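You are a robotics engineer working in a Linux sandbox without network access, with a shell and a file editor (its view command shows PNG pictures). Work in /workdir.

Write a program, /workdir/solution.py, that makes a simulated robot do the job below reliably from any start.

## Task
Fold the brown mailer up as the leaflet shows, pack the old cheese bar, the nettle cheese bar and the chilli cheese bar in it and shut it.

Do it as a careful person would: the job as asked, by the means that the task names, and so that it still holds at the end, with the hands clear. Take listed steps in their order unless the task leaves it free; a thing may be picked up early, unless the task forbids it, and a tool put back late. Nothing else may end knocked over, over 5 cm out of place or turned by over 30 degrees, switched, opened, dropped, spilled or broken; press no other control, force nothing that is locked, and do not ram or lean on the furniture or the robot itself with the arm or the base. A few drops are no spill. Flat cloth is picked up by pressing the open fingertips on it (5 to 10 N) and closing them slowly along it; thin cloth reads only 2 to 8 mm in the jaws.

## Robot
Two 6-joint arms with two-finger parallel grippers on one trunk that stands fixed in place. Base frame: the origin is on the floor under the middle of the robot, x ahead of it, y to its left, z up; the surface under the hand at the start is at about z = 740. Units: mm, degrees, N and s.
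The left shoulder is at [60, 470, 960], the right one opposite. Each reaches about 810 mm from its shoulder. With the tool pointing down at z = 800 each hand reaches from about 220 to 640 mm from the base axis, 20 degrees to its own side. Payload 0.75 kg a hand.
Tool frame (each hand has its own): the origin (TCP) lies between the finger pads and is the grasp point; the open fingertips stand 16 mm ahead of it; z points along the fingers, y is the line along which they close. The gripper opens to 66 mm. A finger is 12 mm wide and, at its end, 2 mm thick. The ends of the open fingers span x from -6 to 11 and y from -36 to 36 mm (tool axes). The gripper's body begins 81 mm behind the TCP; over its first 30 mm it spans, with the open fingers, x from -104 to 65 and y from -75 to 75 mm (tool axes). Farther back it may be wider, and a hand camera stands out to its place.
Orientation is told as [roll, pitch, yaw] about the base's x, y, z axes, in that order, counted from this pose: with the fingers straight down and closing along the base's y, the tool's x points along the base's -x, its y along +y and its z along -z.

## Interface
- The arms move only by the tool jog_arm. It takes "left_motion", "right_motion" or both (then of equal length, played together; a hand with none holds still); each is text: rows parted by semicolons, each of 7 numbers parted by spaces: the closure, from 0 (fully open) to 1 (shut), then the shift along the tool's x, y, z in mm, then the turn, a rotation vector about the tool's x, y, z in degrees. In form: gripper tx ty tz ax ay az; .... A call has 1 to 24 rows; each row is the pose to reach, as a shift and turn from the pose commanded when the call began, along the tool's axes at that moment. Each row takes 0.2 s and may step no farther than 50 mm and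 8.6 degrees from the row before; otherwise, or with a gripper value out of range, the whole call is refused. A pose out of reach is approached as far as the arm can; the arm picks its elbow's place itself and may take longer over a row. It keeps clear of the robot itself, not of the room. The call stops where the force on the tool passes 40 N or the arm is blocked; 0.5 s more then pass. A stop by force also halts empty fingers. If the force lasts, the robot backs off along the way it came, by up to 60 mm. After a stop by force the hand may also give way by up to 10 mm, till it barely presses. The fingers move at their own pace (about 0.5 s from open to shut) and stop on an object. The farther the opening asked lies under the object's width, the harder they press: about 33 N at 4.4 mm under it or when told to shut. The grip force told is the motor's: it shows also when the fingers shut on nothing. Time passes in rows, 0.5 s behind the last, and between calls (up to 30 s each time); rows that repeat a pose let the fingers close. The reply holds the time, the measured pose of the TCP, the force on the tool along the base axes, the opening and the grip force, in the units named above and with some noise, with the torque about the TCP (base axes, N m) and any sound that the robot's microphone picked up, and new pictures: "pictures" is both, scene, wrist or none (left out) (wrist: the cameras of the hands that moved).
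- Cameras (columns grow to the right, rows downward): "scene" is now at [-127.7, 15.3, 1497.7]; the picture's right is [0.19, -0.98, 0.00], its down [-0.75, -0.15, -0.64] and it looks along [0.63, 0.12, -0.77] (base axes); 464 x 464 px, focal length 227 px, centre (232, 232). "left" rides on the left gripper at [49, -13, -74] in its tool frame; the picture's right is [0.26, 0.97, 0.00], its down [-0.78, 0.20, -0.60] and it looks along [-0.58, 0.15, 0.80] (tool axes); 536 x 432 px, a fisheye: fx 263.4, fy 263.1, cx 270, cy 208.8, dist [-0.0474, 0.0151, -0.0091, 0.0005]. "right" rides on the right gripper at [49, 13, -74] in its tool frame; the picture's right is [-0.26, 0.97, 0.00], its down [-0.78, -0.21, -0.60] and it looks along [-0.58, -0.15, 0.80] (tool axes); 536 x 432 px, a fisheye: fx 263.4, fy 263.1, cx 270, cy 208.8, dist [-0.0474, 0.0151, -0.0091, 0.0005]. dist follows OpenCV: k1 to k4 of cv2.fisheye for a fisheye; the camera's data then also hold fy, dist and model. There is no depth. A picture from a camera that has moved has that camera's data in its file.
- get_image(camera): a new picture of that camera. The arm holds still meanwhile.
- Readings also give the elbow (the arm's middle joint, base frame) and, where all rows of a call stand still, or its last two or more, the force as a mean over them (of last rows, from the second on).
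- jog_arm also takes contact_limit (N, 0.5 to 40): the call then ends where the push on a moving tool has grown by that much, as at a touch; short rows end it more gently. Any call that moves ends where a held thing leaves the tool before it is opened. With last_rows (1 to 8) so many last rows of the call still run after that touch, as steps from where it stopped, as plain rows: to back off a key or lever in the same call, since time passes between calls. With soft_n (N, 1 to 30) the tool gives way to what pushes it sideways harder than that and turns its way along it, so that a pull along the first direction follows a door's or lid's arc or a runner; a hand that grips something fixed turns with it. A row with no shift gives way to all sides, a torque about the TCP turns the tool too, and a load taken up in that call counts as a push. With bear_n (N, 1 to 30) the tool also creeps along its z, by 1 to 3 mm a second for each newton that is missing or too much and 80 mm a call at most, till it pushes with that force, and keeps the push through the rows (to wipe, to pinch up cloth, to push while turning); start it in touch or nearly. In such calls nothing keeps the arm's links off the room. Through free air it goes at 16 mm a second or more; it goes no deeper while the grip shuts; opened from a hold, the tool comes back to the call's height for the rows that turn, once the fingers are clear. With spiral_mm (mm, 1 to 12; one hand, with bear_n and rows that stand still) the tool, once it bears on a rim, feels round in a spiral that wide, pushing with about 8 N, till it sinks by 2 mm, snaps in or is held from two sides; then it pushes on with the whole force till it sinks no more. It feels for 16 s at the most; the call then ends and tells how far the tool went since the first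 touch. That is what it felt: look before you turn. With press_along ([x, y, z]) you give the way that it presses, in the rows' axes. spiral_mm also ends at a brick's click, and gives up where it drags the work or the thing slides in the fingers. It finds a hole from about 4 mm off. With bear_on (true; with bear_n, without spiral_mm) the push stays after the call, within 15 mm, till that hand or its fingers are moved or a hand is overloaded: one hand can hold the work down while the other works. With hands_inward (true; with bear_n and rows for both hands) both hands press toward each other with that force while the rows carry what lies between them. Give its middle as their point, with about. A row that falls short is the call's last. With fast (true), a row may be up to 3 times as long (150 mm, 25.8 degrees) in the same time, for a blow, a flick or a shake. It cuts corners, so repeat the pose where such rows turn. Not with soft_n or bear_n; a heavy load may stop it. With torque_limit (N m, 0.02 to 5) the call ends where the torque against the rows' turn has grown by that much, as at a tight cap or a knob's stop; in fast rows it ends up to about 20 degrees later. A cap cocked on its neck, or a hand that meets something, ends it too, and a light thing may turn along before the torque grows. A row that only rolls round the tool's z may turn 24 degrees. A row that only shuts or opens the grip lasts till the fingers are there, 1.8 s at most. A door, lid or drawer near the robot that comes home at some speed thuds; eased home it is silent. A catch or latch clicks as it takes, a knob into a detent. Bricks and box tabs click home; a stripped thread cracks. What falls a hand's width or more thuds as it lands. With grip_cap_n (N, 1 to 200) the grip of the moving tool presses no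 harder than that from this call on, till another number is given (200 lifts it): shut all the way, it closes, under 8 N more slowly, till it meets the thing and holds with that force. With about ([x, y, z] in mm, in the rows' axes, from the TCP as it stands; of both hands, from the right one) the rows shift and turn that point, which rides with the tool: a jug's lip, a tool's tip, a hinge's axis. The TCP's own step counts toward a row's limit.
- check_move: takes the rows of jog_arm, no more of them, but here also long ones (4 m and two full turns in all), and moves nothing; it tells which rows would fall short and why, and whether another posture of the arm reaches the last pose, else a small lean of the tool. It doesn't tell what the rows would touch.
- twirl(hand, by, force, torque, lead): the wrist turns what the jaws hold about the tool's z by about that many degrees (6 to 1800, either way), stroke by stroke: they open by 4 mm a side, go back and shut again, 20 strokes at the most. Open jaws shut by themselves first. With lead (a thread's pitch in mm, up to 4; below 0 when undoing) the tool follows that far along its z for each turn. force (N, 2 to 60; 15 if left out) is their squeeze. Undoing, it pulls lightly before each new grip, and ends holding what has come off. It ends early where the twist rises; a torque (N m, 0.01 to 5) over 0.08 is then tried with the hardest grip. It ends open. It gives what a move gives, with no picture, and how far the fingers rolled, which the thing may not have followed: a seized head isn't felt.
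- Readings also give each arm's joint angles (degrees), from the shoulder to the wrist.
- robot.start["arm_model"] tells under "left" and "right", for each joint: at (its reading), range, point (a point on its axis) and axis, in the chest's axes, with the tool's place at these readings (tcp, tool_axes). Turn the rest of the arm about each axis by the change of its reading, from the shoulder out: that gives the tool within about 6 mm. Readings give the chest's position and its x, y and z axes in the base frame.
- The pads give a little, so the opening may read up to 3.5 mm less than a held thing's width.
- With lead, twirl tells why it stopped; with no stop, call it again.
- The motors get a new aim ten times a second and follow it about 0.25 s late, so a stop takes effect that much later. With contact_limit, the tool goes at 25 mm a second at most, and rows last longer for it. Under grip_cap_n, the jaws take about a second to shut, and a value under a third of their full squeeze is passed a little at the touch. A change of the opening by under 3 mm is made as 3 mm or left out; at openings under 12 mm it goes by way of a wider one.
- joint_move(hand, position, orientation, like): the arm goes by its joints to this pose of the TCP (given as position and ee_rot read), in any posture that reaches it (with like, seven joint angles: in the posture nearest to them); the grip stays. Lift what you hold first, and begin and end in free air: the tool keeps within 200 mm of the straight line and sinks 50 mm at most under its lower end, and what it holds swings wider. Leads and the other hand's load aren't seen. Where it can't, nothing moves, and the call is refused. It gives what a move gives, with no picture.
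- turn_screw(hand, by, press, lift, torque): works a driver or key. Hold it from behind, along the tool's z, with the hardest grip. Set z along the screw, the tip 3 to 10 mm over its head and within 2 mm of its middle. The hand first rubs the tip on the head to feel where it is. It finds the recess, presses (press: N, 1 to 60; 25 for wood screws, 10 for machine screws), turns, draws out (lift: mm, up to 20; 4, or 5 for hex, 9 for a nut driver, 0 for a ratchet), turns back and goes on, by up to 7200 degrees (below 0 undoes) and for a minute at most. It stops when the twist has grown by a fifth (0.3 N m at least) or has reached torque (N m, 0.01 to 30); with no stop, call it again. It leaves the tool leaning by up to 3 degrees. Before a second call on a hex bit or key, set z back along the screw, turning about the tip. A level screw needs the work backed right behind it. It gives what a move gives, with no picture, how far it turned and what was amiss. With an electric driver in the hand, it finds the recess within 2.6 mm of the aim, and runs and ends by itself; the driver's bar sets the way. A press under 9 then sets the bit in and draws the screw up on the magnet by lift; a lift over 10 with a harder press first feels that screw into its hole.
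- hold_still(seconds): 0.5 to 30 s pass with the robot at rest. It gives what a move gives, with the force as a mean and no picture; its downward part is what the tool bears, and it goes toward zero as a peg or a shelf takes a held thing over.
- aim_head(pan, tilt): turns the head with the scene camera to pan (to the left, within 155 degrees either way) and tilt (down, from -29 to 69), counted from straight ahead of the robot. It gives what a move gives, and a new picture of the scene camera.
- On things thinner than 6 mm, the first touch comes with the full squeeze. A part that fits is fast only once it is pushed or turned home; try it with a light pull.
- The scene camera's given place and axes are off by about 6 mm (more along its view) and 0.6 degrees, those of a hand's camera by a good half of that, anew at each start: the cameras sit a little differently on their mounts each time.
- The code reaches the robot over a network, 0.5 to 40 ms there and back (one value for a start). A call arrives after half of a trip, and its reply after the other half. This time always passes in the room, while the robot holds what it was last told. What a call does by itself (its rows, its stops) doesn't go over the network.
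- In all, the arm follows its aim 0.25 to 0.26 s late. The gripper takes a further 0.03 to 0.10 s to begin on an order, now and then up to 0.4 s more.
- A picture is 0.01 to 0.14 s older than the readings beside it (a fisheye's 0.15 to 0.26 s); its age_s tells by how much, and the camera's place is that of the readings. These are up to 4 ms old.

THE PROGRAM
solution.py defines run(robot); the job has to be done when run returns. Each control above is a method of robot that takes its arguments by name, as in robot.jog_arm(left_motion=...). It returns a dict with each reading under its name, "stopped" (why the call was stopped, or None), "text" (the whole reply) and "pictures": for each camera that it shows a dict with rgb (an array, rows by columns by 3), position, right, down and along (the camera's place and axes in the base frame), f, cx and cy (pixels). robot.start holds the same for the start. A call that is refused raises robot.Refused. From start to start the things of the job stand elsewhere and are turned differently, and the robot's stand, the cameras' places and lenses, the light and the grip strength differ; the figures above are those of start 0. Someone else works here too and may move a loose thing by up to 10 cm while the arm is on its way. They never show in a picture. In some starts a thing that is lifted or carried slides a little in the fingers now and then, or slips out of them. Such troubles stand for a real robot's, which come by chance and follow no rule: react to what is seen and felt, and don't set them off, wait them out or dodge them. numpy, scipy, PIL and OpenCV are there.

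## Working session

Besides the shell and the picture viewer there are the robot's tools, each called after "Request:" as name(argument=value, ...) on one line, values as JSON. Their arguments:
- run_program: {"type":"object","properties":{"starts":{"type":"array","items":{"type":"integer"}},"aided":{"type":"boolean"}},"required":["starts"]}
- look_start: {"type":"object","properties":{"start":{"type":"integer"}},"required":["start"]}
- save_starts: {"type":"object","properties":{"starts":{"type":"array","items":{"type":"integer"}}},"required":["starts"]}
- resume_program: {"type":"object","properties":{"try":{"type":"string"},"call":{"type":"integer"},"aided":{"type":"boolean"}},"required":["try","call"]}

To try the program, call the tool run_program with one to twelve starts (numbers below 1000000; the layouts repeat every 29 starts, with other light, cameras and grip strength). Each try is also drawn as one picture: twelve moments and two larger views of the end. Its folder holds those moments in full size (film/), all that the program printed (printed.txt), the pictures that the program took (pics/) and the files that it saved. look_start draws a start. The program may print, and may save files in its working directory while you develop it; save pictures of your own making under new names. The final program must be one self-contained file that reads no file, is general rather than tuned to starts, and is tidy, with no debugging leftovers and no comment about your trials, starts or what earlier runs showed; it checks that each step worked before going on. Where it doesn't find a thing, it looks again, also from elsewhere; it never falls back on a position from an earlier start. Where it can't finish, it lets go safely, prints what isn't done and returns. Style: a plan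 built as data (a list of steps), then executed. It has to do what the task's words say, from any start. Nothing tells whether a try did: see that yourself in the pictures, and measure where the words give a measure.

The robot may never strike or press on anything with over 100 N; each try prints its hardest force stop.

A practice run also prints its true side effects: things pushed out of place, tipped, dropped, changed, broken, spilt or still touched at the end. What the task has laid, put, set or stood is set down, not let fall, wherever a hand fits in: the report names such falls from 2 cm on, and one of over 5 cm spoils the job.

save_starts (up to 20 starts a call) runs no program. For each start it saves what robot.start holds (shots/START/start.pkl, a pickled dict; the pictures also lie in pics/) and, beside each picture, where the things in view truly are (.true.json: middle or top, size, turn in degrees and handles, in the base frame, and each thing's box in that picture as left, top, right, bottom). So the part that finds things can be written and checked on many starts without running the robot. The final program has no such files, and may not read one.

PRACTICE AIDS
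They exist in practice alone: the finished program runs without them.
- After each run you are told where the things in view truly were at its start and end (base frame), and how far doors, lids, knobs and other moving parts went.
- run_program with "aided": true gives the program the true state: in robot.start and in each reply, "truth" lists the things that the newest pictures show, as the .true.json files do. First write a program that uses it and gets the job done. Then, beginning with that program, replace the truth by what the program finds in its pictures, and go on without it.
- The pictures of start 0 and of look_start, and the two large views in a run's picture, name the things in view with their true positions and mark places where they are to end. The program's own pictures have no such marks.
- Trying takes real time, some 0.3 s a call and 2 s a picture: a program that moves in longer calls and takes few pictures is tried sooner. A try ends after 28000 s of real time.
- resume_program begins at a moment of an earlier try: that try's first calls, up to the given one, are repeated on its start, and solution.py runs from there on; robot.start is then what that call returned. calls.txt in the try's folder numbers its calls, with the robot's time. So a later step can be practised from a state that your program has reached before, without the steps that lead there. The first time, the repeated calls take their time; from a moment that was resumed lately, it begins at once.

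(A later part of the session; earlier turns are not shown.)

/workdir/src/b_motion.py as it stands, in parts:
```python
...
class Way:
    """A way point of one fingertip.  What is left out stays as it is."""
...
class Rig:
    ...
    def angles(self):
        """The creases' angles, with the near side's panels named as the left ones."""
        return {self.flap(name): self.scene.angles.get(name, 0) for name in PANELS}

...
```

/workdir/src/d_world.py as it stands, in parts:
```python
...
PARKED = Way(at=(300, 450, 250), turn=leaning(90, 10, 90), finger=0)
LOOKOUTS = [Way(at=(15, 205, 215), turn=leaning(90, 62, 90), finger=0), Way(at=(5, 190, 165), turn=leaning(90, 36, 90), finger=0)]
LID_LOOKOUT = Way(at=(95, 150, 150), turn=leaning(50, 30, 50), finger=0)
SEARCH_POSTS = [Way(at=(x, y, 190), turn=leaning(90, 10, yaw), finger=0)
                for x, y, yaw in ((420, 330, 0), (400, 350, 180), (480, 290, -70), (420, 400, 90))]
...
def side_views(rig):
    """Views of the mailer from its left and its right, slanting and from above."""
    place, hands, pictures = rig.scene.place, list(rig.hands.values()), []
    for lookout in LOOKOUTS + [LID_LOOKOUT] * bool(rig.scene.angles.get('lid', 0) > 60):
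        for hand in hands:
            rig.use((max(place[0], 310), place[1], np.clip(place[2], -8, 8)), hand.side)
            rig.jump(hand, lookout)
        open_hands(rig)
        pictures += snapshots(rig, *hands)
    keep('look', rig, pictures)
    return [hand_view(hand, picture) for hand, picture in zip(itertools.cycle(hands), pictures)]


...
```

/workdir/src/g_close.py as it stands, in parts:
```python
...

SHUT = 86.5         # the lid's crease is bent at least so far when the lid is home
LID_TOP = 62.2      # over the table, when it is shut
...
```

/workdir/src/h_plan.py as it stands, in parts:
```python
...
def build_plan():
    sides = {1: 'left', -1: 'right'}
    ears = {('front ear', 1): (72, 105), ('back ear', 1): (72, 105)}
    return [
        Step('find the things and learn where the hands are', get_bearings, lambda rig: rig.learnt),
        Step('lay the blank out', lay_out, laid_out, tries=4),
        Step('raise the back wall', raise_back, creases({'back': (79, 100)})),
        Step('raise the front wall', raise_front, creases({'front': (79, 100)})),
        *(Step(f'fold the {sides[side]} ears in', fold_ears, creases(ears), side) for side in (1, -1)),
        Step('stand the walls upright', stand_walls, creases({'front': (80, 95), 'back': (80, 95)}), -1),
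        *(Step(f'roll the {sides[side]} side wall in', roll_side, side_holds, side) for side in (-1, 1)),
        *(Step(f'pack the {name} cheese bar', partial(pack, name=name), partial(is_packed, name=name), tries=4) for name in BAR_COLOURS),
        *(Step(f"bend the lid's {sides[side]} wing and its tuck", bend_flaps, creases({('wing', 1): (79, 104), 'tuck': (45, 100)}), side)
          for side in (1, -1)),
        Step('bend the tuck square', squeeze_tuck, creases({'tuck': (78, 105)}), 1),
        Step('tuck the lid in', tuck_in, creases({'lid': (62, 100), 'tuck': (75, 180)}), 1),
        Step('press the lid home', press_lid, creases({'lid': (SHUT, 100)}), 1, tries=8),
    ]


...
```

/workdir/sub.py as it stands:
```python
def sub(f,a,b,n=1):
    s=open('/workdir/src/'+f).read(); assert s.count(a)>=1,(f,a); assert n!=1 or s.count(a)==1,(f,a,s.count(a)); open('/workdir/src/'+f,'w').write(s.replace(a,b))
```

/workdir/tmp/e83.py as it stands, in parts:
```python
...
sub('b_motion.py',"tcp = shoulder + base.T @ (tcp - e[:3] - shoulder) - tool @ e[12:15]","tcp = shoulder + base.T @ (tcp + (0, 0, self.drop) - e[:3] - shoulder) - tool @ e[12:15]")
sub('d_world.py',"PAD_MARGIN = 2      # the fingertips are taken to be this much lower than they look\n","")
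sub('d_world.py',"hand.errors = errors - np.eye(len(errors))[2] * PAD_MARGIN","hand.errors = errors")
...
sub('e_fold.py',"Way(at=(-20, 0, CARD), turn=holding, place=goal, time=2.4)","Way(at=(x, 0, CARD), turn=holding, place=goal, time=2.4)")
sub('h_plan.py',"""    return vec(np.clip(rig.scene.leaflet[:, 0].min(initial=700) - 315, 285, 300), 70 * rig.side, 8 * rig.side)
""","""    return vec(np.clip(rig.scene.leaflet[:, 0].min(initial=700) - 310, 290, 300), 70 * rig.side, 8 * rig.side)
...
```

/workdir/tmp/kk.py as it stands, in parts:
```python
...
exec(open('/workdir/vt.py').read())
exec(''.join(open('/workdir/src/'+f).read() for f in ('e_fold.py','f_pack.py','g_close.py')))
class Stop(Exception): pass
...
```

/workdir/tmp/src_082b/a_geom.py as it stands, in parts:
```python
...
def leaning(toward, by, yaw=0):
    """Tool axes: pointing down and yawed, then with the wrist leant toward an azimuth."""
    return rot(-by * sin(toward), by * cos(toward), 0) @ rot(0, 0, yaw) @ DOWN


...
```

```bash
cd /workdir && cat src/e_fold.py src/f_pack.py
```

```text
# ---------------------------------------------------------------- folding

BENCH = vec(383, 10, 0)     # where the box is made up
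TOUCH_HEIGHT = CARD - 0.7   # of a fingertip that presses on the flat card


def ready(rig, hand, turn, then=(), x=-30):
    """Turn a hand the way it is needed, out on its own side where there is room for that."""
    rig.jump(hand, Way(at=(x, 270 if hand is rig.near else -270, 120), turn=turn, finger=0), then)


def hold_floor(rig, near=(), x=-8, y=-42, turn=leaning(-110, 19, 180), gap=0, force=24):
    """Press the floor panel on the table with the far hand, while the near one goes through some way points."""
    spot = vec(x, y, CARD)
    ready(rig, rig.far, rot(0, 0, -25) @ turn)
    rig.move(near, [Way(at=spot + (-12, -30, 90), turn=turn, gap=gap, speed=150), Way(at=spot + (0, 0, 9), speed=120), Way(at=spot, speed=25)])
    rig.press(rig.far, force)
    say(rig, 'hold', rig.far)
    if rig.tip(rig.far)[2] > CARD + 9:
        raise Trouble('the holding fingers did not get down on the floor panel')


def let_floor_go():
    return [Way(push=(0, 0, 0)), Way(by=(0, -4, 15)), Way(by=(-12, -26, 75), speed=150),
            Way(at=(-30, -270, 120), turn=leaning(-110, 16, 155), speed=150)]


def pinch_up(rig, flap, crease, toward, yaw, length, angle, grip=13, back=0):
    """Bend a flat flap up a little: one finger presses by its crease, the other takes its edge along."""
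    def edge_height():
        return on(flap, rig.angles, *vec(*crease) + length * vec(cos(toward), sin(toward)), 0)[2]

    if edge_height() > 10:
        return
    spot = vec(*crease, CARD) - 3.5 * vec(cos(toward), sin(toward), 0)
    finger = -1 if cos(yaw + 90 - toward) > 0 else 1
    level, tipped = (leaning(toward, lean) @ DOWN @ leaning(180, back, yaw) for lean in (2, -angle))
    ready(rig, rig.near, level, [Way(at=spot, turn=tipped, finger=finger)])
    rig.move([Way(at=spot + (0, 0, 75), finger=finger, gap=OPEN, speed=150)])
    for _ in range(3):
        rig.move([Way(at=spot + (0, 0, 25), turn=level, speed=120), Way(at=spot + (0, 0, 6)), Way(at=spot, speed=20)])
        rig.press(rig.near, 11 + grip)
        rig.move([Way(gap=length + 1, grip=length - 9), Way()], grip_cap_n=grip)
        say(rig, 'pinch')
        rig.move([Way(turn=tipped, time=angle / 9)])
        held = rig.opening(rig.near) > length - 7
        if held:
            rig.wait(4)
        say(rig, 'lifted')
        rig.move([Way(), Way(push=(0, 0, -6), time=0.4)], grip_cap_n=2)
        rig.move([Way(gap=OPEN, time=0.4), Way(push=(0, 0, 0), time=0.4), Way(by=(0, 0, 25))], grip_cap_n=200)
        if held:
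            break
    rig.expect({flap: angle / 2})
    rig.move([Way(by=(0, 40, 70), speed=150)])
    look(rig)
    if edge_height() < 5:
        raise Trouble('a flap would not come up')


def ear_grip(wall, ear, slant):
    """Tool axes with the pads flat on the left back ear and the fingers slanting toward its lower edge."""
    turn = folded({'back': wall, ('back ear', 1): ear})['back ear', 1][0]
    return turn @ aimed(vec(-sin(slant), -cos(slant), 0), vec(-cos(slant), sin(slant), 0))


def on_ear(wall, ear, z=CARD / 2):
    return on(('back ear', 1), {'back': wall, ('back ear', 1): ear}, 87, 126, z)


def slide_route(start, goal):
    """The places that the blank passes through; it is drawn away from the leaflet before it is turned."""
    corner = vec(min(start[0], goal[0]), *start[1:])
    steps = 2 + int(abs(goal[2] - start[2]) / 12)
    return [start] + [corner] * bool(start[0] - corner[0] > 15) + list(np.linspace(corner, goal, steps)[1:])


def slide(rig, goal):
    """Drag the flat blank over the table with a fingertip on each back ear; the touch tells the fingertips' true height."""
    route, ways = slide_route(rig.scene.place, goal), {}
    rig.use((0, 0, 0), 1)
    for side, hand in rig.hands.items():
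        spots = [placed(vec(85, side * 120, CARD), place) - rig.origin for place in route]
        ways[side] = [Way(at=spots[0] + (0, 0, 8), gap=0, time=0.8), Way(at=spots[0], time=0.4), Way(push=(0, 0, -13), time=0.4)]
        for here, there, shift in zip(route, route[1:], np.diff(spots, axis=0)):
            ways[side] += [Way(push=8 * shift / max(np.linalg.norm(shift), 10) + (0, 0, -13), time=0.4),
                           Way(by=shift, speed=500, time=0.6 + np.abs((there - here) * (1, 1, 2)).max() / 40)]
        ways[side] += [Way(time=0.4), Way(push=(0, 0, 0), time=0.6), Way(by=(0, side * 30, 70), gap=OPEN, time=0.6)]
        rig.jump(hand, Way(at=spots[0] + (0, side * 20, 70), turn=leaning(side * 115, 25, side * 30), finger=0), ways[side])
    rig.move(ways[1][:3] + [Way()], ways[-1][:3] + [Way()])
    for hand in rig.hands.values():
        hand.drop = np.clip(hand.drop + rig.tip(hand)[2] - TOUCH_HEIGHT, -2, 6)
    print('   drop', [round(hand.drop, 1) for hand in rig.hands.values()])
    rig.move(ways[1][3:], ways[-1][3:])
    rig.scene.place = goal
    say(rig, 'slid')


def raise_back(rig):
    """Grip the back ear and swing the back wall up with it; once the lid is off the table, move the blank farther out."""
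    def roll(wall, ear, press, **more):
        return Way(at=on_ear(wall, ear), turn=ear_grip(wall, ear, slant), finger=0, push=(0, 0, -press), **more)

    if rig.angles['back'] < 25 and not within_reach(rig):
        lay_out(rig)
        laid_out(rig)
    slant, goal, holding = 40, BENCH * (1, rig.side, 1), leaning(-90, 30, 90)
    x = np.clip(279 - rig.scene.place[0], -20, -4)      # keeps the holding hand off the robot's base
    clamp = [Way(gap=CARD, grip=0, time=1.2), Way()]
    over = [roll(100, -5, 0), roll(120, -7, 2), roll(135, -13, 5), roll(149, -22, 10)]
    if rig.angles['back'] < 25:
        pinch_up(rig, ('back ear', 1), (87, EAR_Y), 90, 0, 55, 34, grip=8)
        up = [roll(25, 36, 0), roll(50, 12, 2), roll(72, -12, 3), roll(76, -5, 2)]
        grip = [Way(at=(96, 168, 12)), Way(at=(96, 162, 3), speed=40), Way(at=(94, 114, 3), speed=50),
                Way(at=on_ear(0, 48, -0.5), turn=ear_grip(0, 48, slant))]
        start = Way(at=(96, 175, 60), turn=ear_grip(0, 40, 0), finger=1)
    else:
        up = [roll(76, -5, 2)]
        grip = [Way(gap=46, time=0.6), Way(), roll(rig.angles['back'], rig.angles['back ear', 1], 0)]
        start = Way(at=grip[-1].at - 60 * grip[-1].turn[:, 2], turn=grip[-1].turn, finger=0)
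    rig.jump(rig.near, start, grip + up + [roll(149, -22, 0, place=goal)])
    hold_floor(rig, grip[:2], x, 0, holding, 36, 18)
    rig.expect({'back': 84, ('back ear', 1): 5})
    rig.move(grip[2:] + clamp)
    say(rig, 'clamped')
    if not 0.5 < rig.opening(rig.near) < 8:
        raise Trouble('the fingers missed the ear')
    rig.move(up)
    say(rig, 'up')
    shift = rig.axes.T @ vec(*goal[:2] - rig.origin[:2], 0)
    rig.move([Way(time=0.6), roll(76, -5, 2, place=goal, time=2.4), Way(time=0.6)],
             [Way(push=9 * shift / max(np.linalg.norm(shift), 15) + (0, 0, -11), time=0.6),
              Way(at=(x, 0, CARD), turn=holding, place=goal, time=2.4), Way(push=(0, 0, -10), time=0.6)])
    rig.scene.place = goal
    rig.use(goal, rig.side)
    say(rig, 'moved')
    rig.move(far=let_floor_go())
    rig.move(over)
    rig.wait(9)
    say(rig, 'dwell')
    rig.move([roll(130, -10, 0), roll(110, 0, 0), roll(93, 5, 0)])
    rig.move([Way(gap=30, time=1.0), Way(by=-60 * ear_grip(90, 0, slant)[:, 2]), Way(by=(0, 40, 50))])
    say(rig, 'off')


def raise_front(rig):
    """Hook a finger under the front wall and sweep it up, well past upright since it springs back."""
    def hook(wall, force=0, off=0):
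        turn = rot(-min(25, wall / 3), 0, 0) @ leaning(180, 12, 87)
        edge = on('front', {'front': wall}, -119, 35, -off) + np.interp(wall, (45, 74), (16, 11)) * turn[:, 2]
        face = on('front', {'front': wall}, -WALL_X - 49, 35, -off)
        return Way(at=edge if wall < 75 else face, turn=turn, finger=1, gap=np.interp(wall, (75, 120), (OPEN, 45)),
                   push=force * vec(sin(wall), 0, cos(wall)) + (np.interp(wall, (12, 20, 45, 70), (0, 5, 5, 0)), 0, 0), speed=40)

    pinch_up(rig, 'front', (-WALL_X, 35), 180, 90, 60, 27)
    angle = rig.angles['front']
    start = hook(angle)
    under = start.at if angle > 25 else vec(start.at[0], 35, 1)
    sweep = [hook(wall, wall / 24) for wall in (20, 30, 45, 60, 74, 90, 105, 120, 135, 146) if wall > angle + 3]
    rig.jump(rig.near, Way(at=under + (-12, 0, 55), turn=start.turn, finger=1), sweep)
    hold_floor(rig, [Way(at=under + (-12, 0, 25)), Way(at=under + (-9, 0, 0), speed=40)], 28, -36, leaning(-149, 22, 180))
    rig.expect({'front': 85, ('front ear', 1): -11, ('front ear', -1): -11})
    rig.move([Way(at=under, speed=25)] + sweep)
    say(rig, 'over')
    rig.wait(9)
    rig.move([hook(wall, (wall - 85) / 12) for wall in (130, 115, 100, 85)] + [hook(85, 0, 10)])
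    rig.move([Way(by=(-10, 20, 60)), Way(by=(0, 120, 30), speed=150)], let_floor_go())
    say(rig, 'off')


EAR_POKES = {'back': ((98, 114), (48, 51), (91, 120), (26, 26), (43, 43)),
             'front': ((86, 70), (33, 31), (76, 76), (28, 28), (39, 39))}


def fold_ear(rig, wall, over):
    """Push an ear round with the shut fingers."""
    def poke(angle, force=0, off=3):
        toward, lean, yaw, out, along = (np.interp(angle, (30, 150), pair) for pair in EAR_POKES[wall])
        angles = {**rig.angles, ear: angle}
        spot = on(ear, angles, (WALL_X + out) * (1 if wall == 'back' else -1), EAR_Y + along, -off)
        return Way(at=spot, turn=leaning(toward, lean, yaw), finger=0, gap=0, speed=60, push=force * folded(angles)[ear][0][:, 2])

    ear = wall + ' ear', 1
    start = poke(min(rig.angles[ear], 70), off=30)
    sweep = [poke(angle, angle / 70) for angle in np.linspace(0, over, 9) if angle > min(rig.angles[ear], 70) - 10]
    ready(rig, rig.near, start.turn, sweep, x=start.at[0])
    rig.expect({ear: 86})
    rig.move([Way(at=start.at + (0, 40, 30), gap=0, speed=150), start] + sweep)
    say(rig, 'over')
    rig.wait(8)
    rig.move([poke(angle) for angle in (130, 110, 90, 72)] + [Way(by=(0, 80, 75), speed=120)])
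    say(rig, 'off')


def fold_ears(rig):
    """Fold the near ears in; the flank of the holding finger keeps the front wall from tipping inward."""
    hold_floor(rig, x=-26)
    for wall, over in (('back', 146), ('front', 142)):
        if rig.angles[wall + ' ear', 1] < 72:
            fold_ear(rig, wall, over)
    rig.move(far=let_floor_go())


def stand_walls(rig):
    """Push the front and back walls upright from outside, since folding the ears leaves them leaning."""
    front = [Way(at=(-92, 135, 75), finger=0, gap=0, speed=150), Way(at=(-92, 78, 47), speed=120), Way(at=(-70, 78, 47), speed=50),
             Way(time=0.6), Way(at=(-82, 78, 47), speed=20), Way(at=(-90, 140, 85), speed=150)]
    back = [Way(at=(-20, 190, 100), speed=150), Way(at=(115, 170, 90), turn=leaning(85, 50, 90), speed=150),
            Way(at=(115, 114, 80), speed=120), Way(at=(57, 114, 84), speed=50), Way(time=0.6), Way(at=(85, 114, 82), speed=25),
            Way(at=(85, 190, 110), speed=150)]
    ready(rig, rig.near, leaning(85, 46, 90), front + back)
    hold_floor(rig)
    rig.expect({'front': 85, 'back': 85})
    rig.move(front)
    say(rig, 'front')
    rig.move(back)
    say(rig, 'back')
    rig.move(far=let_floor_go())


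def side_angles(outer, top, inner):
    return {('outer', 1): outer, ('top', 1): top, ('inner', 1): inner}


def roll_side(rig):
    """Stand a side's outer wall up, and roll its inner wall over the ears and down."""
    x = -25

    def hook(angles, lean, yaw, overlap, force, gap=0):
        slope = max(sum(angles), 100 - lean)
        edge = on(('inner', 1), side_angles(*angles), np.interp(yaw, (0, 90), (x, -12)), 227.6, 0)
        return Way(at=edge - overlap * vec(0, cos(slope), sin(slope)) + (2 + yaw / 30) * vec(0, cos(lean), -sin(lean)),
                   turn=leaning(90, lean, yaw), finger=-1, gap=gap, push=(0, -force, 0), speed=50)

    def straddle(lean, y, z, press, clear=-0.5):
        skew, back = np.interp(lean, (0, 12, 22, 32, 50), (0, 15, 24, 24, 6)), np.interp(lean, (0, 12, 22, 32), (17, 21, 16, 0))
        turn = leaning(90, lean) @ rot(0, 0, -skew) @ rot(0, -back, 0)
        gap = (OUTER_Y + CARD / 2 + clear + 5 * abs(turn[1, 0]) - y) / turn[1, 1]
        return Way(at=(x, y, z), turn=turn, finger=-1, gap=gap, push=(0, -1.5, -press), speed=40, time=0.6)

    pinch_up(rig, ('inner', 1), (-8, INNER_Y), 90, 180, 58.5, 30, back=5)
    start = hook((0, 0, 13), 40, 90, 5, 0)
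    curl = [hook((5, 3, 20), 40, 90, 16, 3), hook((12, 11, 30), 40, 90, 19, 3), hook((28, 10, 27), 42, 90, 22, 2),
            hook((48, 9, 26), 46, 60, 26, 2), hook((68, 8, 24), 50, 20, 36, 2), hook((84, 7, 24), 52, 0, 48, 2, 30)]
    bend = [straddle(52, 96, 73, 2, 4), straddle(52, 90, 69, 6), straddle(52, 86, 61, 8), straddle(52, 85, 53, 8)]
    down = [straddle(40, 78, 42, 4), straddle(25, 74, 30, 3), straddle(10, 72, 20, 2), straddle(-3, 73, 19, 1)]
    rig.jump(rig.near, Way(at=start.at + (0, 40, 70), turn=start.turn, finger=0), curl + bend + down)
    hold_floor(rig, [Way(at=start.at + (0, 14, 20), gap=0), Way(at=(*start.at[:2] + (0, 10), 3), speed=40)])
    rig.expect(side_angles(90, 88, 92))
    rig.sounds.clear()
    rig.move([Way(at=(*start.at[:2] - (0, 2), 3.5), speed=25)])
    rig.move(curl + bend)
    say(rig, 'bent', keep=True)
    rig.wait(3)
    rig.move(far=let_floor_go())
    rig.move(down)
    seat_tabs(rig)


def seat_tabs(rig):
    """With the fingers astride a rolled wall: squeeze its tabs over their slots, let them in and press them home."""
    astride, ridge = leaning(90, -3) @ rot(0, -17, 0), vec(-24, 97, 63)
    for _ in range(3):
        rig.move([Way(at=(-25, 100.3, 21), turn=astride, finger=0, gap=9, grip=0, push=(0, 0, 0), time=1.4), Way()], grip_cap_n=200)
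        foot(rig, 'shut')
        if not 5 < rig.opening(rig.near) < 14:
            raise Trouble('the fingers do not hold a rolled wall')
        rig.move([Way(time=0.6), Way(at=(-23, 100.3, 12), push=(0, 0, -3), time=1.2), Way(time=0.6)], grip_cap_n=3)
        foot(rig, 'light')
        rig.move([Way(gap=30, push=(0, 0, 0), time=0.6), Way(time=0.4), Way(by=(-17, 0, 75))], grip_cap_n=200)
        foot(rig, 'open')
        rig.jump(rig.near, Way(at=ridge + (0, 10, 30), turn=leaning(90, 4, 90)))
        rig.move([Way(at=ridge + (0, 0, 12), gap=0, time=0.8), Way(at=ridge, speed=25)])
        rig.press(rig.near, 25)
        say(rig, 'ridge', keep=True)
        rig.move([Way(time=0.4), Way(push=(0, 0, 0), time=0.5), Way(by=(0, 0, 25))])
        foot(rig, 'pressed')
        if any('click' in sound for sound in rig.sounds):
            rig.fix({('top', 1): 87, ('inner', 1): 92, ('front ear', 1): 90, ('back ear', 1): 90})
            return rig.move([Way(by=(0, 120, 40), speed=150)])
        rig.jump(rig.near, Way(at=(-42, 100, 90), turn=astride))
        rig.move([Way(gap=30, time=0.6), Way(at=(-25, 100.3, 21))])
    raise Trouble('the tabs did not click into their slots')


def side_holds(rig):
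    """Whether the tabs have clicked and the side wall stands by itself."""
    look(rig)
    holds = rig.flap(('inner', 1)) in rig.scene.fixed and abs(rig.angles['outer', 1] - 90) < 9
    if holds:
        rig.fix({('outer', 1): 89.5, 'front': 89, 'back': 89.5})
    return holds


# ---------------------------------------------------------------- the bars

BAR_GRIP = 5        # N; soft food keeps a dent from about 7 N on
GRIP_HEIGHT = 6     # of the fingertips over what the bar lies on
HOVER = 75
PACKING_TURNS = ((180, 16), (180, 22), (180, 28), (0, 28))      # yaws and leans of the hand that keep it off the open lid
ANY_TURNS = tuple(itertools.product((0, 180), (4, 16, 28, 34, 40, 46)))


@dataclass
class Grasp:
    name: str
    hand: Hand
    place: np.ndarray       # the frame of the bar, with the wrist leaning toward its -x
    yaw: float
    lean: float

    def way(self, x=0, y=0, z=0, **more):
        """The way point at which the bar is held at a point of the frame in use."""
        at = vec(x + 7 * np.tan(np.radians(self.lean)), y, z + GRIP_HEIGHT)
        return Way(at=at, turn=leaning(180, self.lean, self.yaw), finger=0, **more)

    def hover(self, **more):
        """The way point from which the hand's camera sees the whole bar."""
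        return self.way(-1.2 * self.lean * (self.yaw == 0), 0, HOVER, **more)


def rate_grasp(rig, grasp, points):
    """How well a grasp suits the arm and keeps clear of the points; 0 if it cannot be made."""
    hand = grasp.hand
    rig.use(grasp.place, hand.side)
    aims = [rig.target(hand.aim, way) for way in [grasp.hover(gap=OPEN)] + [grasp.way(z=z, gap=OPEN) for z in (50, 25, 0)]]
    stretch = max(rig.stretch(hand, aim) for aim in aims)
    q = rig.posture(hand, aims) if stretch < 594 else None
    if q is None or abs(q[5]) < 14:
        return 0
    free = min(clearance(aim.tcp, aim.tool, OPEN, points) for aim in aims)
    return (free > 1) * (200 + 2 * min(free, 15) - 0.3 * grasp.lean - 0.3 * max(stretch - 540, 0) + min(room(q), 15) - 10 * (q[5] < 0))


def plan_grasp(rig, name, turns):
    """The best way to take a bar, or None."""
    best, points = (0, None), rig.scene.points(but=name)
    for hand, end, skew, turn in itertools.product(rig.hands.values(), (0, 180), (0, -10, 10, -20, 20), turns):
        grasp = Grasp(name, hand, rig.scene.bars[name] + (0, 0, end + skew), *turn)
        best = max(best, (rate_grasp(rig, grasp, points) - 1.5 * abs(skew), grasp), key=lambda rated: rated[0])
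    return best[1]


def approach(rig, name, turns):
    """Hover over a bar and look at it, till it is seen to lie where the hand is about to take it."""
    for _ in range(4):
        grasp = plan_grasp(rig, name, turns)
        if grasp is None:
            raise Trouble(f'there is no way to take the {name} bar')
        hand, expected = grasp.hand, rig.scene.bars[name]
        park(rig, -hand.side)
        rig.use(grasp.place, hand.side)
        rig.jump(hand, grasp.hover(), [grasp.way(z=28), grasp.way()])
        open_hands(rig)
        picture, = snapshots(rig, hand)
        keep('bar', rig, picture, name, hand.name)
        match, place = find_bar(hand_view(hand, picture), name, expected, 240)
        print('   ', name, hand.name, grasp.yaw, grasp.lean, '%.2f' % match, place, bar_error(rig, name, place))
        if match < 0.5:
            raise Trouble(f'the {name} bar is not where it was')
        change = vec(*(place - expected)[:2], wrap(place[2] - expected[2], 180))
        rig.scene.bars[name], grasp.place = place, grasp.place + change
        if np.abs(change).max() < 20 and rate_grasp(rig, grasp, rig.scene.points(but=name)):
            return grasp
    raise Trouble(f'the {name} bar does not stay in place')


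def holds_bar(rig, hand):
    return abs(rig.opening(hand) - BAR[1]) < 5


def take(rig, name, turns):
    """Grip a bar across its width and lift it."""
    grasp = approach(rig, name, turns)
    rig.use(grasp.place, grasp.hand.side)
    rig.move([grasp.way(z=28), grasp.way(speed=40)])
    rig.move([Way(gap=BAR[1], grip=0, time=0.6), Way(time=1.4)], grip_cap_n=BAR_GRIP)
    say(rig, 'grip')
    if not holds_bar(rig, grasp.hand):
        raise Trouble(f'the fingers missed the {name} bar')
    grasp.hand.load = grasp
    del rig.scene.bars[name]
    rig.move([Way(by=(0, 0, 15), speed=40), Way(by=(0, 0, 35))], carrying=True)
    return grasp


def set_down(rig, grasp, x, y, z, gap):
    rig.move([grasp.way(x, y, z + 12), grasp.way(x, y, z - 1, speed=20), Way(time=0.4)], carrying=True)
    say(rig, 'down')
    if not holds_bar(rig, grasp.hand):
        raise Trouble(f'the {grasp.name} bar has slipped from the fingers')
    grasp.hand.load = None
    rig.move([Way(gap=gap, time=0.6), Way(time=0.4), Way(by=(0, 0, 24), speed=50)], grip_cap_n=200)


def lay_down(rig, grasp, place):
    """Lay the held bar on the table."""
    rig.use(place, grasp.hand.side)
    rig.jump(grasp.hand, grasp.way(z=50), [grasp.way()])
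    set_down(rig, grasp, 0, 0, 0, OPEN)
    rig.scene.bars[grasp.name] = place
    rig.move([Way(by=(0, 0, 45))])


def free_spot(rig, grasp, busy):
    """A place on the bare table for the held bar, away from the busy points and from other things."""
    side, things, best = grasp.hand.side, rig.scene.points(), (0, None)
    taken, table = cKDTree(np.concatenate([things, busy])[:, :2]), cKDTree(rig.scene.table[:, :2])
    for x, y, skew in itertools.product(range(280, 600, 20), range(200, 540, 20), (0, -30, 30)):
        place = vec(x, side * y, side * np.degrees(np.arctan2(y - SHOULDER[1][1], x)) + skew)
        points = placed(BAR_POINTS, place)[:, :2]
        if taken.query(points)[0].min() > 25 and table.query(points)[0].max() < 8:
            rating = min(rate_grasp(rig, way, things) for way in (replace(grasp, place=place), replace(grasp, place=place, yaw=180, lean=22)))
            best = max(best, (rating - 0.1 * np.linalg.norm(place[:2] - grasp.place[:2]) - 0.1 * abs(x - 440), place), key=lambda rated: rated[0])
    return best[1]


def move_bar(rig, name, busy=np.zeros((0, 3))):
    """Lay a bar where it is out of the way and easy to take."""
    grasp = take(rig, name, ANY_TURNS)
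    spot = free_spot(rig, grasp, busy)
    lay_down(rig, grasp, grasp.place if spot is None else spot)
    print('   moved', name, spot)


def overhang(rig, grasp, x, y, z):
    """How far the bar that is held at this point lies ahead of the middle of the fingers."""
    picture, = snapshots(rig, grasp.hand)
    keep('bar', rig, picture, grasp.name, grasp.hand.name)
    if not holds_bar(rig, grasp.hand):
        raise Trouble(f'the {grasp.name} bar has slipped from the fingers')
    miss = rig.tip(grasp.hand) - grasp.way(x, y, z).at
    middle = rig.origin + rig.axes @ (vec(x, y, z) + miss)
    match, place = find_bar(hand_view(grasp.hand, picture), grasp.name, middle, 50, z + miss[2])
    shift = rig.axes[:2, 0] @ (place - middle)[:2] if match > 0.45 else 0
    print('   in hand %.2f' % match, rig.axes[:2, :2].T @ (place - middle)[:2], '%.0f' % wrap(place[2] - rig.scene.place[2], 180), bar_error(rig, grasp.name, place))
    if abs(shift) > 10:
        raise Trouble(f'the {grasp.name} bar has slid in the fingers')
    return shift


def spot_in_box(rig, name):
    """Where the last look has shown a bar in the box, or None."""
    match, place = max((find_bar(view, name, rig.origin, 150, CARD) for view in rig.views), key=lambda rated: rated[0])
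    print('   in box', name, '%.2f' % match, place, bar_error(rig, name, place))
    spot = rig.axes[:2, :2].T @ (place - rig.origin)[:2] if match > 0.54 else None
    return spot if spot is not None and (np.abs(spot) < (35, 85)).all() else None


def set_in(rig, name, end):
    """Set a bar down on the floor of the box, as near to its left or right end as the fingers allow."""
    survey(rig)
    if name not in rig.scene.bars:
        raise Trouble(f'the {name} bar is not in sight')
    if plan_grasp(rig, name, PACKING_TURNS) is None:
        move_bar(rig, name)
    grasp = take(rig, name, PACKING_TURNS)
    rig.use(rig.scene.place, grasp.hand.side)
    y = 34 * end * rig.side
    rig.jump(grasp.hand, grasp.way(-6, 190, 80), [grasp.way(4, y, 80), grasp.way(4, y, CARD)])
    x = 5 - overhang(rig, grasp, -6, 190, 80)
    rig.move([grasp.way(x, y, 80, speed=120)], carrying=True)
    set_down(rig, grasp, x, y, CARD, BAR[1] + 8)
    return grasp.way(5, y, CARD).at[:2]


def pack(rig, name):
    """Put a bar in the box unless it has slipped in.  The first two are pushed on toward its ends, the last one lies between them."""
    free = [end for end in (-1, 1) if end not in rig.scene.packed.values()] + [0]
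    spot, reach = spot_in_box(rig, name), 40
    if spot is None:
        end = free[0]
        spot = set_in(rig, name, end)
    else:
        end, reach = int(np.sign(spot[1])) * rig.side, 48
        end = end if end in free else 0
        rig.jump(rig.near, Way(at=(0, 190, 100), turn=leaning(180, 16, 180), finger=0), [Way(at=(0, -48, 10))])
        rig.move([Way(at=(0, 0, 100), gap=0, speed=150)])
    way, x = end * rig.side, np.clip(spot[0], -10, 10)
    if way:
        rig.move([Way(at=(x, way * min(way * spot[1] - reach, 15), 33), gap=0, time=0.8), Way(by=(0, 0, -22)),
                  Way(at=(x, way * 28, 11), speed=30), Way(time=0.4), Way(by=(0, -way * 6, 20))])
    rig.scene.packed[name] = end
    rig.move([Way(by=(-15, 0, 68)), Way(at=(x - 25, 200, 120), speed=150)])
    say(rig, 'off')


def is_packed(rig, name):
    look(rig)
    if spot_in_box(rig, name) is None:
        rig.scene.packed.pop(name, None)
    return name in rig.scene.packed
```

```bash
cd /workdir && python3 - <<'E'
from sub import sub
sub('d_world.py','''LOOKOUTS = [Way(at=(15, 205, 215), turn=leaning(90, 62, 90), finger=0), Way(at=(5, 190, 165), turn=leaning(90, 36, 90), finger=0)]
LID_LOOKOUT = Way(at=(95, 150, 150), turn=leaning(50, 30, 50), finger=0)
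''','''TOP_LOOKOUT = Way(at=(5, 190, 165), turn=leaning(90, 36, 90), finger=0)
SIDE_LOOKOUT = Way(at=(15, 205, 215), turn=leaning(90, 62, 90), finger=0)
LOW_LOOKOUT = Way(at=(0, 215, 105), turn=leaning(90, 76, 90), finger=0)     # shows the gap under the lid
''')
sub('d_world.py','''    for lookout in LOOKOUTS + [LID_LOOKOUT] * bool(rig.scene.angles.get('lid', 0) > 60):
''','''    for lookout in (LOW_LOOKOUT if rig.scene.angles.get('lid', 0) > 60 else SIDE_LOOKOUT, TOP_LOOKOUT):
''')
sub('g_close.py','SHUT = 86.5 ','SHUT = 84.5 ')
sub('h_plan.py',"'tuck': (75, 180)","'tuck': (68, 180)")
E
grep -n LOOKOUT src/*.py dry*.py; ./b.sh; cat dry2.py | head -80; time python3 dry2.py 0 15 16 25 27 2>&1 | tail -30
```

```text
src/d_world.py:5:TOP_LOOKOUT = Way(at=(5, 190, 165), turn=leaning(90, 36, 90), finger=0)
src/d_world.py:6:SIDE_LOOKOUT = Way(at=(15, 205, 215), turn=leaning(90, 62, 90), finger=0)
src/d_world.py:7:LOW_LOOKOUT = Way(at=(0, 215, 105), turn=leaning(90, 76, 90), finger=0)     # shows the gap under the lid
src/d_world.py:89:    for lookout in (LOW_LOOKOUT if rig.scene.angles.get('lid', 0) > 60 else SIDE_LOOKOUT, TOP_LOOKOUT):
src/x1.py:10:LOOKOUTS+=[Way(at=(0, 215, 105), turn=leaning(90, 76, 90), finger=0)]
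src/x1.py:11:LID_LOOKOUT=Way(at=(0, 230, 95), turn=leaning(90, 40, -90), finger=0)
"""dry run of the whole plan on saved layouts, vision replaced by truth: python3 dry2.py [starts]"""
import sys, pickle, json, time, numpy as np, io, contextlib
G={'DRY':1}; exec(open('solution.py').read(),G); globals().update({k:v for k,v in G.items() if not k.startswith('__')})
def shot(s):
    r=pickle.load(open(f'/workdir/shots/{s}/start.pkl','rb')); T={}
    for cam in ('scene','left','right'):
        t=json.load(open(f'/workdir/shots/{s}/pics/000_{cam}.true.json')); T.update({x['name']:x for x in (t['things'] if isinstance(t,dict) else t)})
    return r,T
LOW=[]
class Fake:
    class Refused(Exception): pass
    def __init__(s,start):
        s.start,s.T=shot(start); s.t=0; s.start['fake']=True; s.q={n:np.array(s.start[n+'_joint angles']) for n in ('left','right')}; s.rig=None; s.worst={}; s.step=''; s.calls=0; s.log=[]
    def reply(s):
        s.calls+=1; r={'stopped':None,'time_s':s.t,'pictures':{},'fake':True,'heard':'click'}
        for n,sd_ in (('left',1),('right',-1)):
            p,R=chain(sd_,s.q[n])[:2]; r.update({n+'_position':p.tolist(),n+'_ee_rot':Rotation.from_matrix(R@DOWN).as_euler('xyz',degrees=True).tolist(),n+'_joint angles':s.q[n].tolist(),n+'_opening':s.rig.hands[sd_].aim.gap,n+'_wrist_force':[0,0,0],n+'_finger_force':0})
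        return r
    def note(s,k,v,lim):
        if v<lim: s.worst[s.step,k]=min(s.worst.get((s.step,k),99),v)
    def check(s,h,tcp,tool,gap,jump):
        sc=s.rig.scene; o=s.rig.hands[-h.side].aim; far=np.array([[0,0,0.]])
        t=clearance(tcp,tool,gap,far)
        for k,P,lim in [('leaf',sc.leaflet,10),('base',BASE_POINTS,6)]+[(n,placed(BAR_POINTS,b),3) for n,b in sc.bars.items() if np.linalg.norm(tcp[:2]-b[:2])>25]+([('box',sc.mailer_points(),5),('hand',outline_points(o.tcp,o.tool),15)] if jump else []):
            c=clearance(tcp,tool,gap,P,bool(h.load) and jump)
            if c<t: s.note(k+'J'*jump,c,lim)
        s.note('table',t,4); LOW.append((s.step,sc.place,s.rig.lead,tcp,tool,gap))
    def joint_move(s,hand,position,orientation,like):
        h=s.rig.hands[1 if hand=='left' else -1]; q0=s.q[hand]; q1=np.array(like)
        for t in np.linspace(0,1,5)[1:]: s.check(h,*h.true_pose(q0+(q1-q0)*t),h.aim.gap,True)
        s.t+=.8+np.abs(q1-q0).max()/60; s.q[hand]=q1; return s.reply()
    def jog_arm(s,**k):
        for n in ('left','right'):
            if n+'_motion' in k:
                rows=np.array([[float(x) for x in r.split()] for r in k[n+'_motion'].split(';')]); d=np.diff(np.vstack([np.zeros(7),rows]),axis=0)
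                st=[np.linalg.norm(rotvec(rot(*a[4:]).T@rot(*b[4:]))) for a,b in zip(np.vstack([np.zeros(7),rows]),rows)]
                s.note('STEP',50-np.linalg.norm(d[:,1:4],axis=1).max(),0); s.note('TURN',8.6-max(st),0)
                s.q[n]=s.rig.hands[1 if n=='left' else -1].q
        s.t+=len(rows)*.2+.5; return s.reply()
    def hold_still(s,seconds): s.t+=seconds; return s.reply()
_init=Rig.__init__; _follow=Hand.follow
def init(self,robot,scene): _init(self,robot,scene); robot.rig=self
def follow(h,aim):
    r=_follow(h,aim); fake.n=getattr(fake,'n',0)+1
    if fake.n%3==0: fake.check(h,aim.tcp,aim.tool,aim.gap,False); fake.note('reach',603-Rig.stretch(h,aim),0); fake.note('limit',room(h.q),2)
    return r
Rig.__init__=init; Hand.follow=follow
def survey_(rig):
    for side in (1,-1): park(rig,side)
    sc=rig.scene
    if sc.place is None:
        T=fake.T; m=T['brown mailer']; sc.place=vec(*m['centre'][:2],m['yaw']+90); sc.bars={n:vec(*T[n+' cheese bar']['centre'][:2],T[n+' cheese bar']['yaw']) for n in BAR_COLOURS}
        sc.leaflet=find_leaflet(View(fake.start['pictures']['scene'])); sc.table=np.array([(x,y,740.) for x in range(250,700,6) for y in range(-450,490,6)])
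def look_(rig):
    side=rig.side; side_views(rig); rig.scene.before={}; rig.use(rig.scene.place,side); return [None]
def learn(rig): rig.learnt=True
def mark_(rig,step): fake.step=step.name[:22]; fake.log.append('%s@%.0f'%(step.name[:12],fake.t))
G['spot_in_box']=lambda rig,name: vec(0,0) if name in rig.scene.packed else None
G.update(survey=survey_,find_things=survey_,look=look_,learn_arms=learn,snapshots=lambda rig,*h:[None]*len(h),hand_view=lambda h,p:None,find_bar=lambda v,n,mid,size,base=0:(1,vec(*mid)),say=lambda *a,**k:None,foot=lambda *a:None,mark=mark_)
for st in map(int,sys.argv[1:] or range(29)):
    fake=Fake(st); t=time.time(); out=io.StringIO()
    with contextlib.redirect_stdout(out): G['run'](fake)
    L=[l.strip() for l in out.getvalue().split('\n') if l and not l.startswith('    in box') and 'None' not in l]
    print(st,'lead',fake.rig.lead,'t%.0f c%d cpu%.0f'%(fake.t,fake.calls,time.time()-t),' | '.join(L)[:400],'\n     ',' '.join('%s/%s:%.0f'%(a[:14],b,v) for (a,b),v in fake.worst.items()),flush=True)
pickle.dump(LOW,open('tmp/low.pkl','wb'))
0 lead 1 t1004 c538 cpu6 moved nettle [460.  440.  -33.7] | moved chilli [ 560.  -260.    -9.4] | drop [np.float64(2.7), np.float64(2.7)] | done 
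      raise the fron/base:5
15 lead -1 t1043 c562 cpu8 moved old [440.  440.  -33.9] | moved nettle [560.  260.    9.4] | moved chilli [ 480.  -400.   -21.7] | drop [np.float64(2.7), np.float64(2.7)] | done 
      raise the fron/base:5
16 lead 1 t1044 c562 cpu8 moved old [460.  440.  -33.7] | moved nettle [540.  340.  -43.5] | moved chilli [ 480.  -380.   -19.4] | drop [np.float64(2.7), np.float64(2.7)] | done 
      raise the fron/base:5
25 lead -1 t1016 c546 cpu7 moved old [480.  380.  -40.6] | moved chilli [ 480.  -400.   -21.7] | drop [np.float64(2.7), np.float64(2.7)] | done 
      raise the fron/base:5
27 lead -1 t1010 c541 cpu6 moved nettle [440.  440.  -33.9] | moved chilli [ 480.  -400.   -21.7] | drop [np.float64(2.7), np.float64(2.7)] | done 
      raise the fron/base:5 fold the left /old:3
real	0m35.119s
user	0m35.152s
sys	0m0.072s
```

```bash
cd /workdir && ls runs | grep -E '^0(7[0-9]|8[0-9])' | tr '\n' ' '; echo; tail -3 solution.py; nproc
```

```text
070_start12 070_start20 071_start19 072_start0 072_start11 072_start19 073_start0 073_start11 073_start19 074_start0 074_start11 074_start19 074_start22 074_start3 074_start7 075_start0 076_start0 077_start0 078_start1 078_start10 078_start13 078_start2 078_start4 078_start5 078_start6 078_start8 078_start9 079_start5 080_start5 081_start1 082_start14 082_start15 082_start16 082_start17 082_start18 082_start21 082_start23 082_start24 082_start25 082_start26 082_start27 082_start28 083_start28 084_start28 085_start28 
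MERGED={}
def seen(r):
    MERGED.update({t['name']:t for t in things(r)}); return r
2
```

Request:
run_program(starts=[44,45,47,54,56,34,41,49,32,36,51,40], aided=true)

```text
start 44: the program ran to its end; ended at 1269 s after 840 calls; force stops 1, the hardest at 42 N; side effects: none; picture: runs/086_start44/film.png
truly, at the start (base frame, mm): brown mailer middle [295.0, -10.0, 741.0], turned -116.0 degrees; old cheese bar middle [346.0, 326.0, 749.0], turned -134.0 degrees; brown mailer inside top [299.0, -12.0, 743.0], turned -116.0 degrees; nettle cheese bar middle [491.0, 204.0, 749.0], turned -67.0 degrees; chilli cheese bar middle [444.0, -336.0, 749.0], turned -125.0 degrees; brown mailer right lid wing middle [405.0, -190.0, 741.0], turned to 0.0 degrees (shut 90.0, open 0.0); brown mailer lid middle [453.0, -87.0, 741.0], turned to -0.0 degrees (shut 90.0, open 0.0); brown mailer right back ear middle [319.0, -162.0, 741.0], turned to 0.0 degrees (shut 90.0, open 0.0); brown mailer back wall middle [375.0, -49.0, 741.0], turned to -0.0 degrees (shut 90.0, open 0.0); brown mailer tuck flap middle [528.0, -123.0, 741.0], turned to -0.0 degrees (shut 90.0, open 0.0); brown mailer left inner wall middle [381.0, 168.0, 741.0], turned to 0.0 degrees (shut 90.0, open 0.0); brown mailer right outer wall middle [238.0, -130.0, 741.0], turned to -0.0 degrees (shut 90.0, open 0.0); brown mailer left wall top middle [367.0, 139.0, 741.0], turned to 0.0 degrees (shut 90.0, open 0.0); brown mailer left outer wall middle [353.0, 109.0, 741.0], turned to -0.0 degrees (shut 90.0, open 0.0); brown mailer right wall top middle [223.0, -160.0, 741.0], turned to 0.0 degrees (shut 90.0, open 0.0); brown mailer left front ear middle [272.0, 141.0, 741.0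], turned to -0.0 degrees (shut 90.0, open 0.0)
truly, at the end (base frame, mm): brown mailer right wall top middle [403.0, -110.0, 801.0], turned to 86.0 degrees (shut 90.0, open 0.0); brown mailer left wall top middle [383.0, 89.0, 801.0], turned to 87.9 degrees (shut 90.0, open 0.0); brown mailer right outer wall middle [403.0, -114.0, 771.0], turned to 89.5 degrees (shut 90.0, open 0.0); brown mailer right inner wall middle [402.0, -107.0, 772.0], turned to 93.3 degrees (shut 90.0, open 0.0); brown mailer left outer wall middle [383.0, 92.0, 771.0], turned to 89.5 degrees (shut 90.0, open 0.0); brown mailer left lid wing middle [384.0, 80.0, 776.0], turned to 91.4 degrees (shut 90.0, open 0.0)
truly, parts that move: brown mailer right lid wing turns from 90 (shut) to 0 (open) degrees: 0 at the start, 0 to 154.1 on the way, 91.4 at the end; brown mailer lid turns from 90 (shut) to 0 (open) degrees: -0 at the start, -1.7 to 91.1 on the way, 91.1 at the end; brown mailer right back ear turns from 90 (shut) to 0 (open) degrees: 0 at the start, -17.3 to 147.3 on the way, 89.5 at the end; brown mailer back wall turns from 90 (shut) to 0 (open) degrees: -0 at the start, -0 to 143.1 on the way, 91.2 at the end; brown mailer tuck flap turns from 90 (shut) to 0 (open) degrees: -0 at the start, -0 to 150.8 on the way, 89.4 at the end; brown mailer left inner wall turns from 90 (shut) to 0 (open) degrees: 0 at the start, 0 to 107.6 on the way, 91.4 at the end; brown mailer right outer wall turns from 90 (shut) to 0 (open) degrees: -0 at the start, -0.1 to 92.3 on the way, 89.5 at the end; brown mailer left wall top turns from 90 (shut) to 0 (open) degrees: 0 at the start, 0 to 99.1 on the way, 87.9 at the end
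done

start 45: the program ran to its end; ended at 1312 s after 845 calls; force stops 0; side effects: none; picture: runs/086_start45/film.png
truly, at the start (base frame, mm): brown mailer middle [322.0, -2.0, 741.0], turned -60.0 degrees; old cheese bar middle [296.0, 419.0, 749.0], turned -27.0 degrees; brown mailer inside top [325.0, 0.0, 743.0], turned -60.0 degrees; nettle cheese bar middle [514.0, 237.0, 749.0], turned 11.0 degrees; chilli cheese bar middle [487.0, -246.0, 749.0], turned 4.0 degrees; brown mailer right outer wall middle [388.0, -117.0, 741.0], turned to -0.0 degrees (shut 90.0, open 0.0); brown mailer front wall middle [245.0, -46.0, 741.0], turned to 0.0 degrees (shut 90.0, open 0.0); brown mailer right front ear middle [309.0, -155.0, 741.0], turned to -0.0 degrees (shut 90.0, open 0.0); brown mailer right wall top middle [405.0, -145.0, 741.0], turned to 0.0 degrees (shut 90.0, open 0.0); brown mailer back wall middle [398.0, 43.0, 741.0], turned to -0.0 degrees (shut 90.0, open 0.0); brown mailer right back ear middle [460.0, -67.0, 741.0], turned to 0.0 degrees (shut 90.0, open 0.0); brown mailer right inner wall middle [421.0, -173.0, 741.0], turned to 0.0 degrees (shut 90.0, open 0.0); brown mailer left lid wing middle [417.0, 185.0, 741.0], turned to 0.0 degrees (shut 90.0, open 0.0); brown mailer left back ear middle [334.0, 151.0, 741.0], turned to 0.0 degrees (shut 90.0, open 0.0); brown mailer left outer wall middle [255.0, 113.0, 741.0], turned to -0.0 degrees (shut 90.0, open 0.0); brown mailer right lid wing middle [531.0, -11.0, 741.0], turned to 0.0 degrees (shut 90.0, open 0.0)
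truly, at the end (base frame, mm): brown mailer left wall top middle [392.0, 105.0, 801.0], turned to 86.9 degrees (shut 90.0, open 0.0); brown mailer right wall top middle [382.0, -95.0, 801.0], turned to 85.4 degrees (shut 90.0, open 0.0); brown mailer left outer wall middle [392.0, 109.0, 771.0], turned to 89.5 degrees (shut 90.0, open 0.0); brown mailer left lid wing middle [391.0, 97.0, 777.0], turned to 91.8 degrees (shut 90.0, open 0.0); brown mailer right outer wall middle [382.0, -98.0, 771.0], turned to 89.5 degrees (shut 90.0, open 0.0); brown mailer right inner wall middle [382.0, -91.0, 772.0], turned to 93.9 degrees (shut 90.0, open 0.0)
truly, parts that move: brown mailer right outer wall turns from 90 (shut) to 0 (open) degrees: -0 at the start, -0.1 to 91.8 on the way, 89.5 at the end; brown mailer front wall turns from 90 (shut) to 0 (open) degrees: 0 at the start, 0 to 142.3 on the way, 89.1 at the end; brown mailer right front ear turns from 90 (shut) to 0 (open) degrees: -0 at the start, -16.5 to 148.7 on the way, 89.5 at the end; brown mailer right wall top turns from 90 (shut) to 0 (open) degrees: 0 at the start, 0 to 91.1 on the way, 85.4 at the end; brown mailer back wall turns from 90 (shut) to 0 (open) degrees: -0 at the start, -0 to 143.8 on the way, 91.3 at the end; brown mailer right back ear turns from 90 (shut) to 0 (open) degrees: 0 at the start, -5.9 to 149.3 on the way, 89.5 at the end; brown mailer right inner wall turns from 90 (shut) to 0 (open) degrees: 0 at the start, 0 to 110.2 on the way, 93.9 at the end; brown mailer left lid wing turns from 90 (shut) to 0 (open) degrees: 0 at the start, 0 to 154.6 on the way, 91.8 at the end
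done

start 47: the program ran to its end; ended at 793 s after 525 calls; force stops 2, the hardest at 41 N; side effects: none; picture: runs/086_start47/film.png
truly, at the start (base frame, mm): brown mailer middle [339.0, -81.0, 741.0], turned -112.0 degrees; old cheese bar middle [521.0, 151.0, 749.0], turned 89.0 degrees; brown mailer inside top [342.0, -83.0, 743.0], turned -112.0 degrees; nettle cheese bar middle [410.0, 226.0, 749.0], turned -131.0 degrees; chilli cheese bar middle [314.0, -443.0, 749.0], turned 0.0 degrees; brown mailer left front ear middle [304.0, 68.0, 741.0], turned to -0.0 degrees (shut 90.0, open 0.0); brown mailer left outer wall middle [388.0, 42.0, 741.0], turned to -0.0 degrees (shut 90.0, open 0.0); brown mailer left wall top middle [400.0, 73.0, 741.0], turned to 0.0 degrees (shut 90.0, open 0.0); brown mailer left inner wall middle [412.0, 103.0, 741.0], turned to 0.0 degrees (shut 90.0, open 0.0); brown mailer left back ear middle [466.0, 3.0, 741.0], turned to 0.0 degrees (shut 90.0, open 0.0); brown mailer front wall middle [257.0, -49.0, 741.0], turned to 0.0 degrees (shut 90.0, open 0.0); brown mailer right lid wing middle [460.0, -253.0, 741.0], turned to 0.0 degrees (shut 90.0, open 0.0); brown mailer back wall middle [421.0, -114.0, 741.0], turned to -0.0 degrees (shut 90.0, open 0.0); brown mailer right back ear middle [373.0, -231.0, 741.0], turned to 0.0 degrees (shut 90.0, open 0.0); brown mailer left lid wing middle [545.0, -41.0, 741.0], turned to 0.0 degrees (shut 90.0, open 0.0); brown mailer right inner wall middle [265.0, -266.0, 741.0], turned to 0.0 degrees (shut 90.0, open 0.0)
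truly, at the end (base frame, mm): brown mailer middle [359.0, -68.0, 741.0], turned -119.0 degrees; old cheese bar middle [517.0, 361.0, 749.0], turned 138.0 degrees; brown mailer inside top [362.0, -70.0, 743.0], turned -119.0 degrees; nettle cheese bar middle [575.0, 441.0, 749.0], turned -152.0 degrees; chilli cheese bar middle [314.0, -443.0, 749.0], turned 0.0 degrees; brown mailer right lid wing middle [383.0, -212.0, 855.0], turned to 1.1 degrees (shut 90.0, open 0.0); brown mailer right wall top middle [291.0, -190.0, 791.0], turned to 45.6 degrees (shut 90.0, open 0.0); brown mailer right inner wall middle [304.0, -166.0, 803.0], turned to 65.4 degrees (shut 90.0, open 0.0); brown mailer right back ear middle [345.0, -178.0, 776.0], turned to 84.4 degrees (shut 90.0, open 0.0); brown mailer right outer wall middle [300.0, -175.0, 765.0], turned to 51.4 degrees (shut 90.0, open 0.0); brown mailer tuck flap middle [459.0, -124.0, 933.0], turned to -0.0 degrees (shut 90.0, open 0.0); brown mailer right front ear middle [278.0, -139.0, 772.0], turned to 86.6 degrees (shut 90.0, open 0.0); brown mailer lid middle [439.0, -112.0, 853.0], turned to -0.6 degrees (shut 90.0, open 0.0); brown mailer back wall middle [417.0, -101.0, 770.0], turned to 74.1 degrees (shut 90.0, open 0.0)
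truly, parts that move: brown mailer left front ear turns from 90 (shut) to 0 (open) degrees: -0 at the start, -14.7 to 143.4 on the way, 84.2 at the end; brown mailer left outer wall turns from 90 (shut) to 0 (open) degrees: -0 at the start, -0 to 3.4 on the way, 0.2 at the end; brown mailer left wall top turns from 90 (shut) to 0 (open) degrees: 0 at the start, -0.3 to 2.7 on the way, 1 at the end; brown mailer left inner wall turns from 90 (shut) to 0 (open) degrees: 0 at the start, -0.1 to 2.4 on the way, 1 at the end; brown mailer left back ear turns from 90 (shut) to 0 (open) degrees: 0 at the start, -18.1 to 143.6 on the way, 84.2 at the end; brown mailer front wall turns from 90 (shut) to 0 (open) degrees: 0 at the start, 0 to 141.8 on the way, 83.8 at the end; brown mailer right lid wing turns from 90 (shut) to 0 (open) degrees: 0 at the start, 0 to 1.9 on the way, 1.1 at the end; brown mailer back wall turns from 90 (shut) to 0 (open) degrees: -0 at the start, -0 to 143.3 on the way, 74.1 at the end
not done: roll the right side wall in; roll the left side wall in; pack the old cheese bar; pack the nettle cheese bar; pack the chilli cheese bar; be

start 54: the program ran to its end; ended at 1215 s after 798 calls; force stops 0; side effects: none; picture: runs/086_start54/film.png
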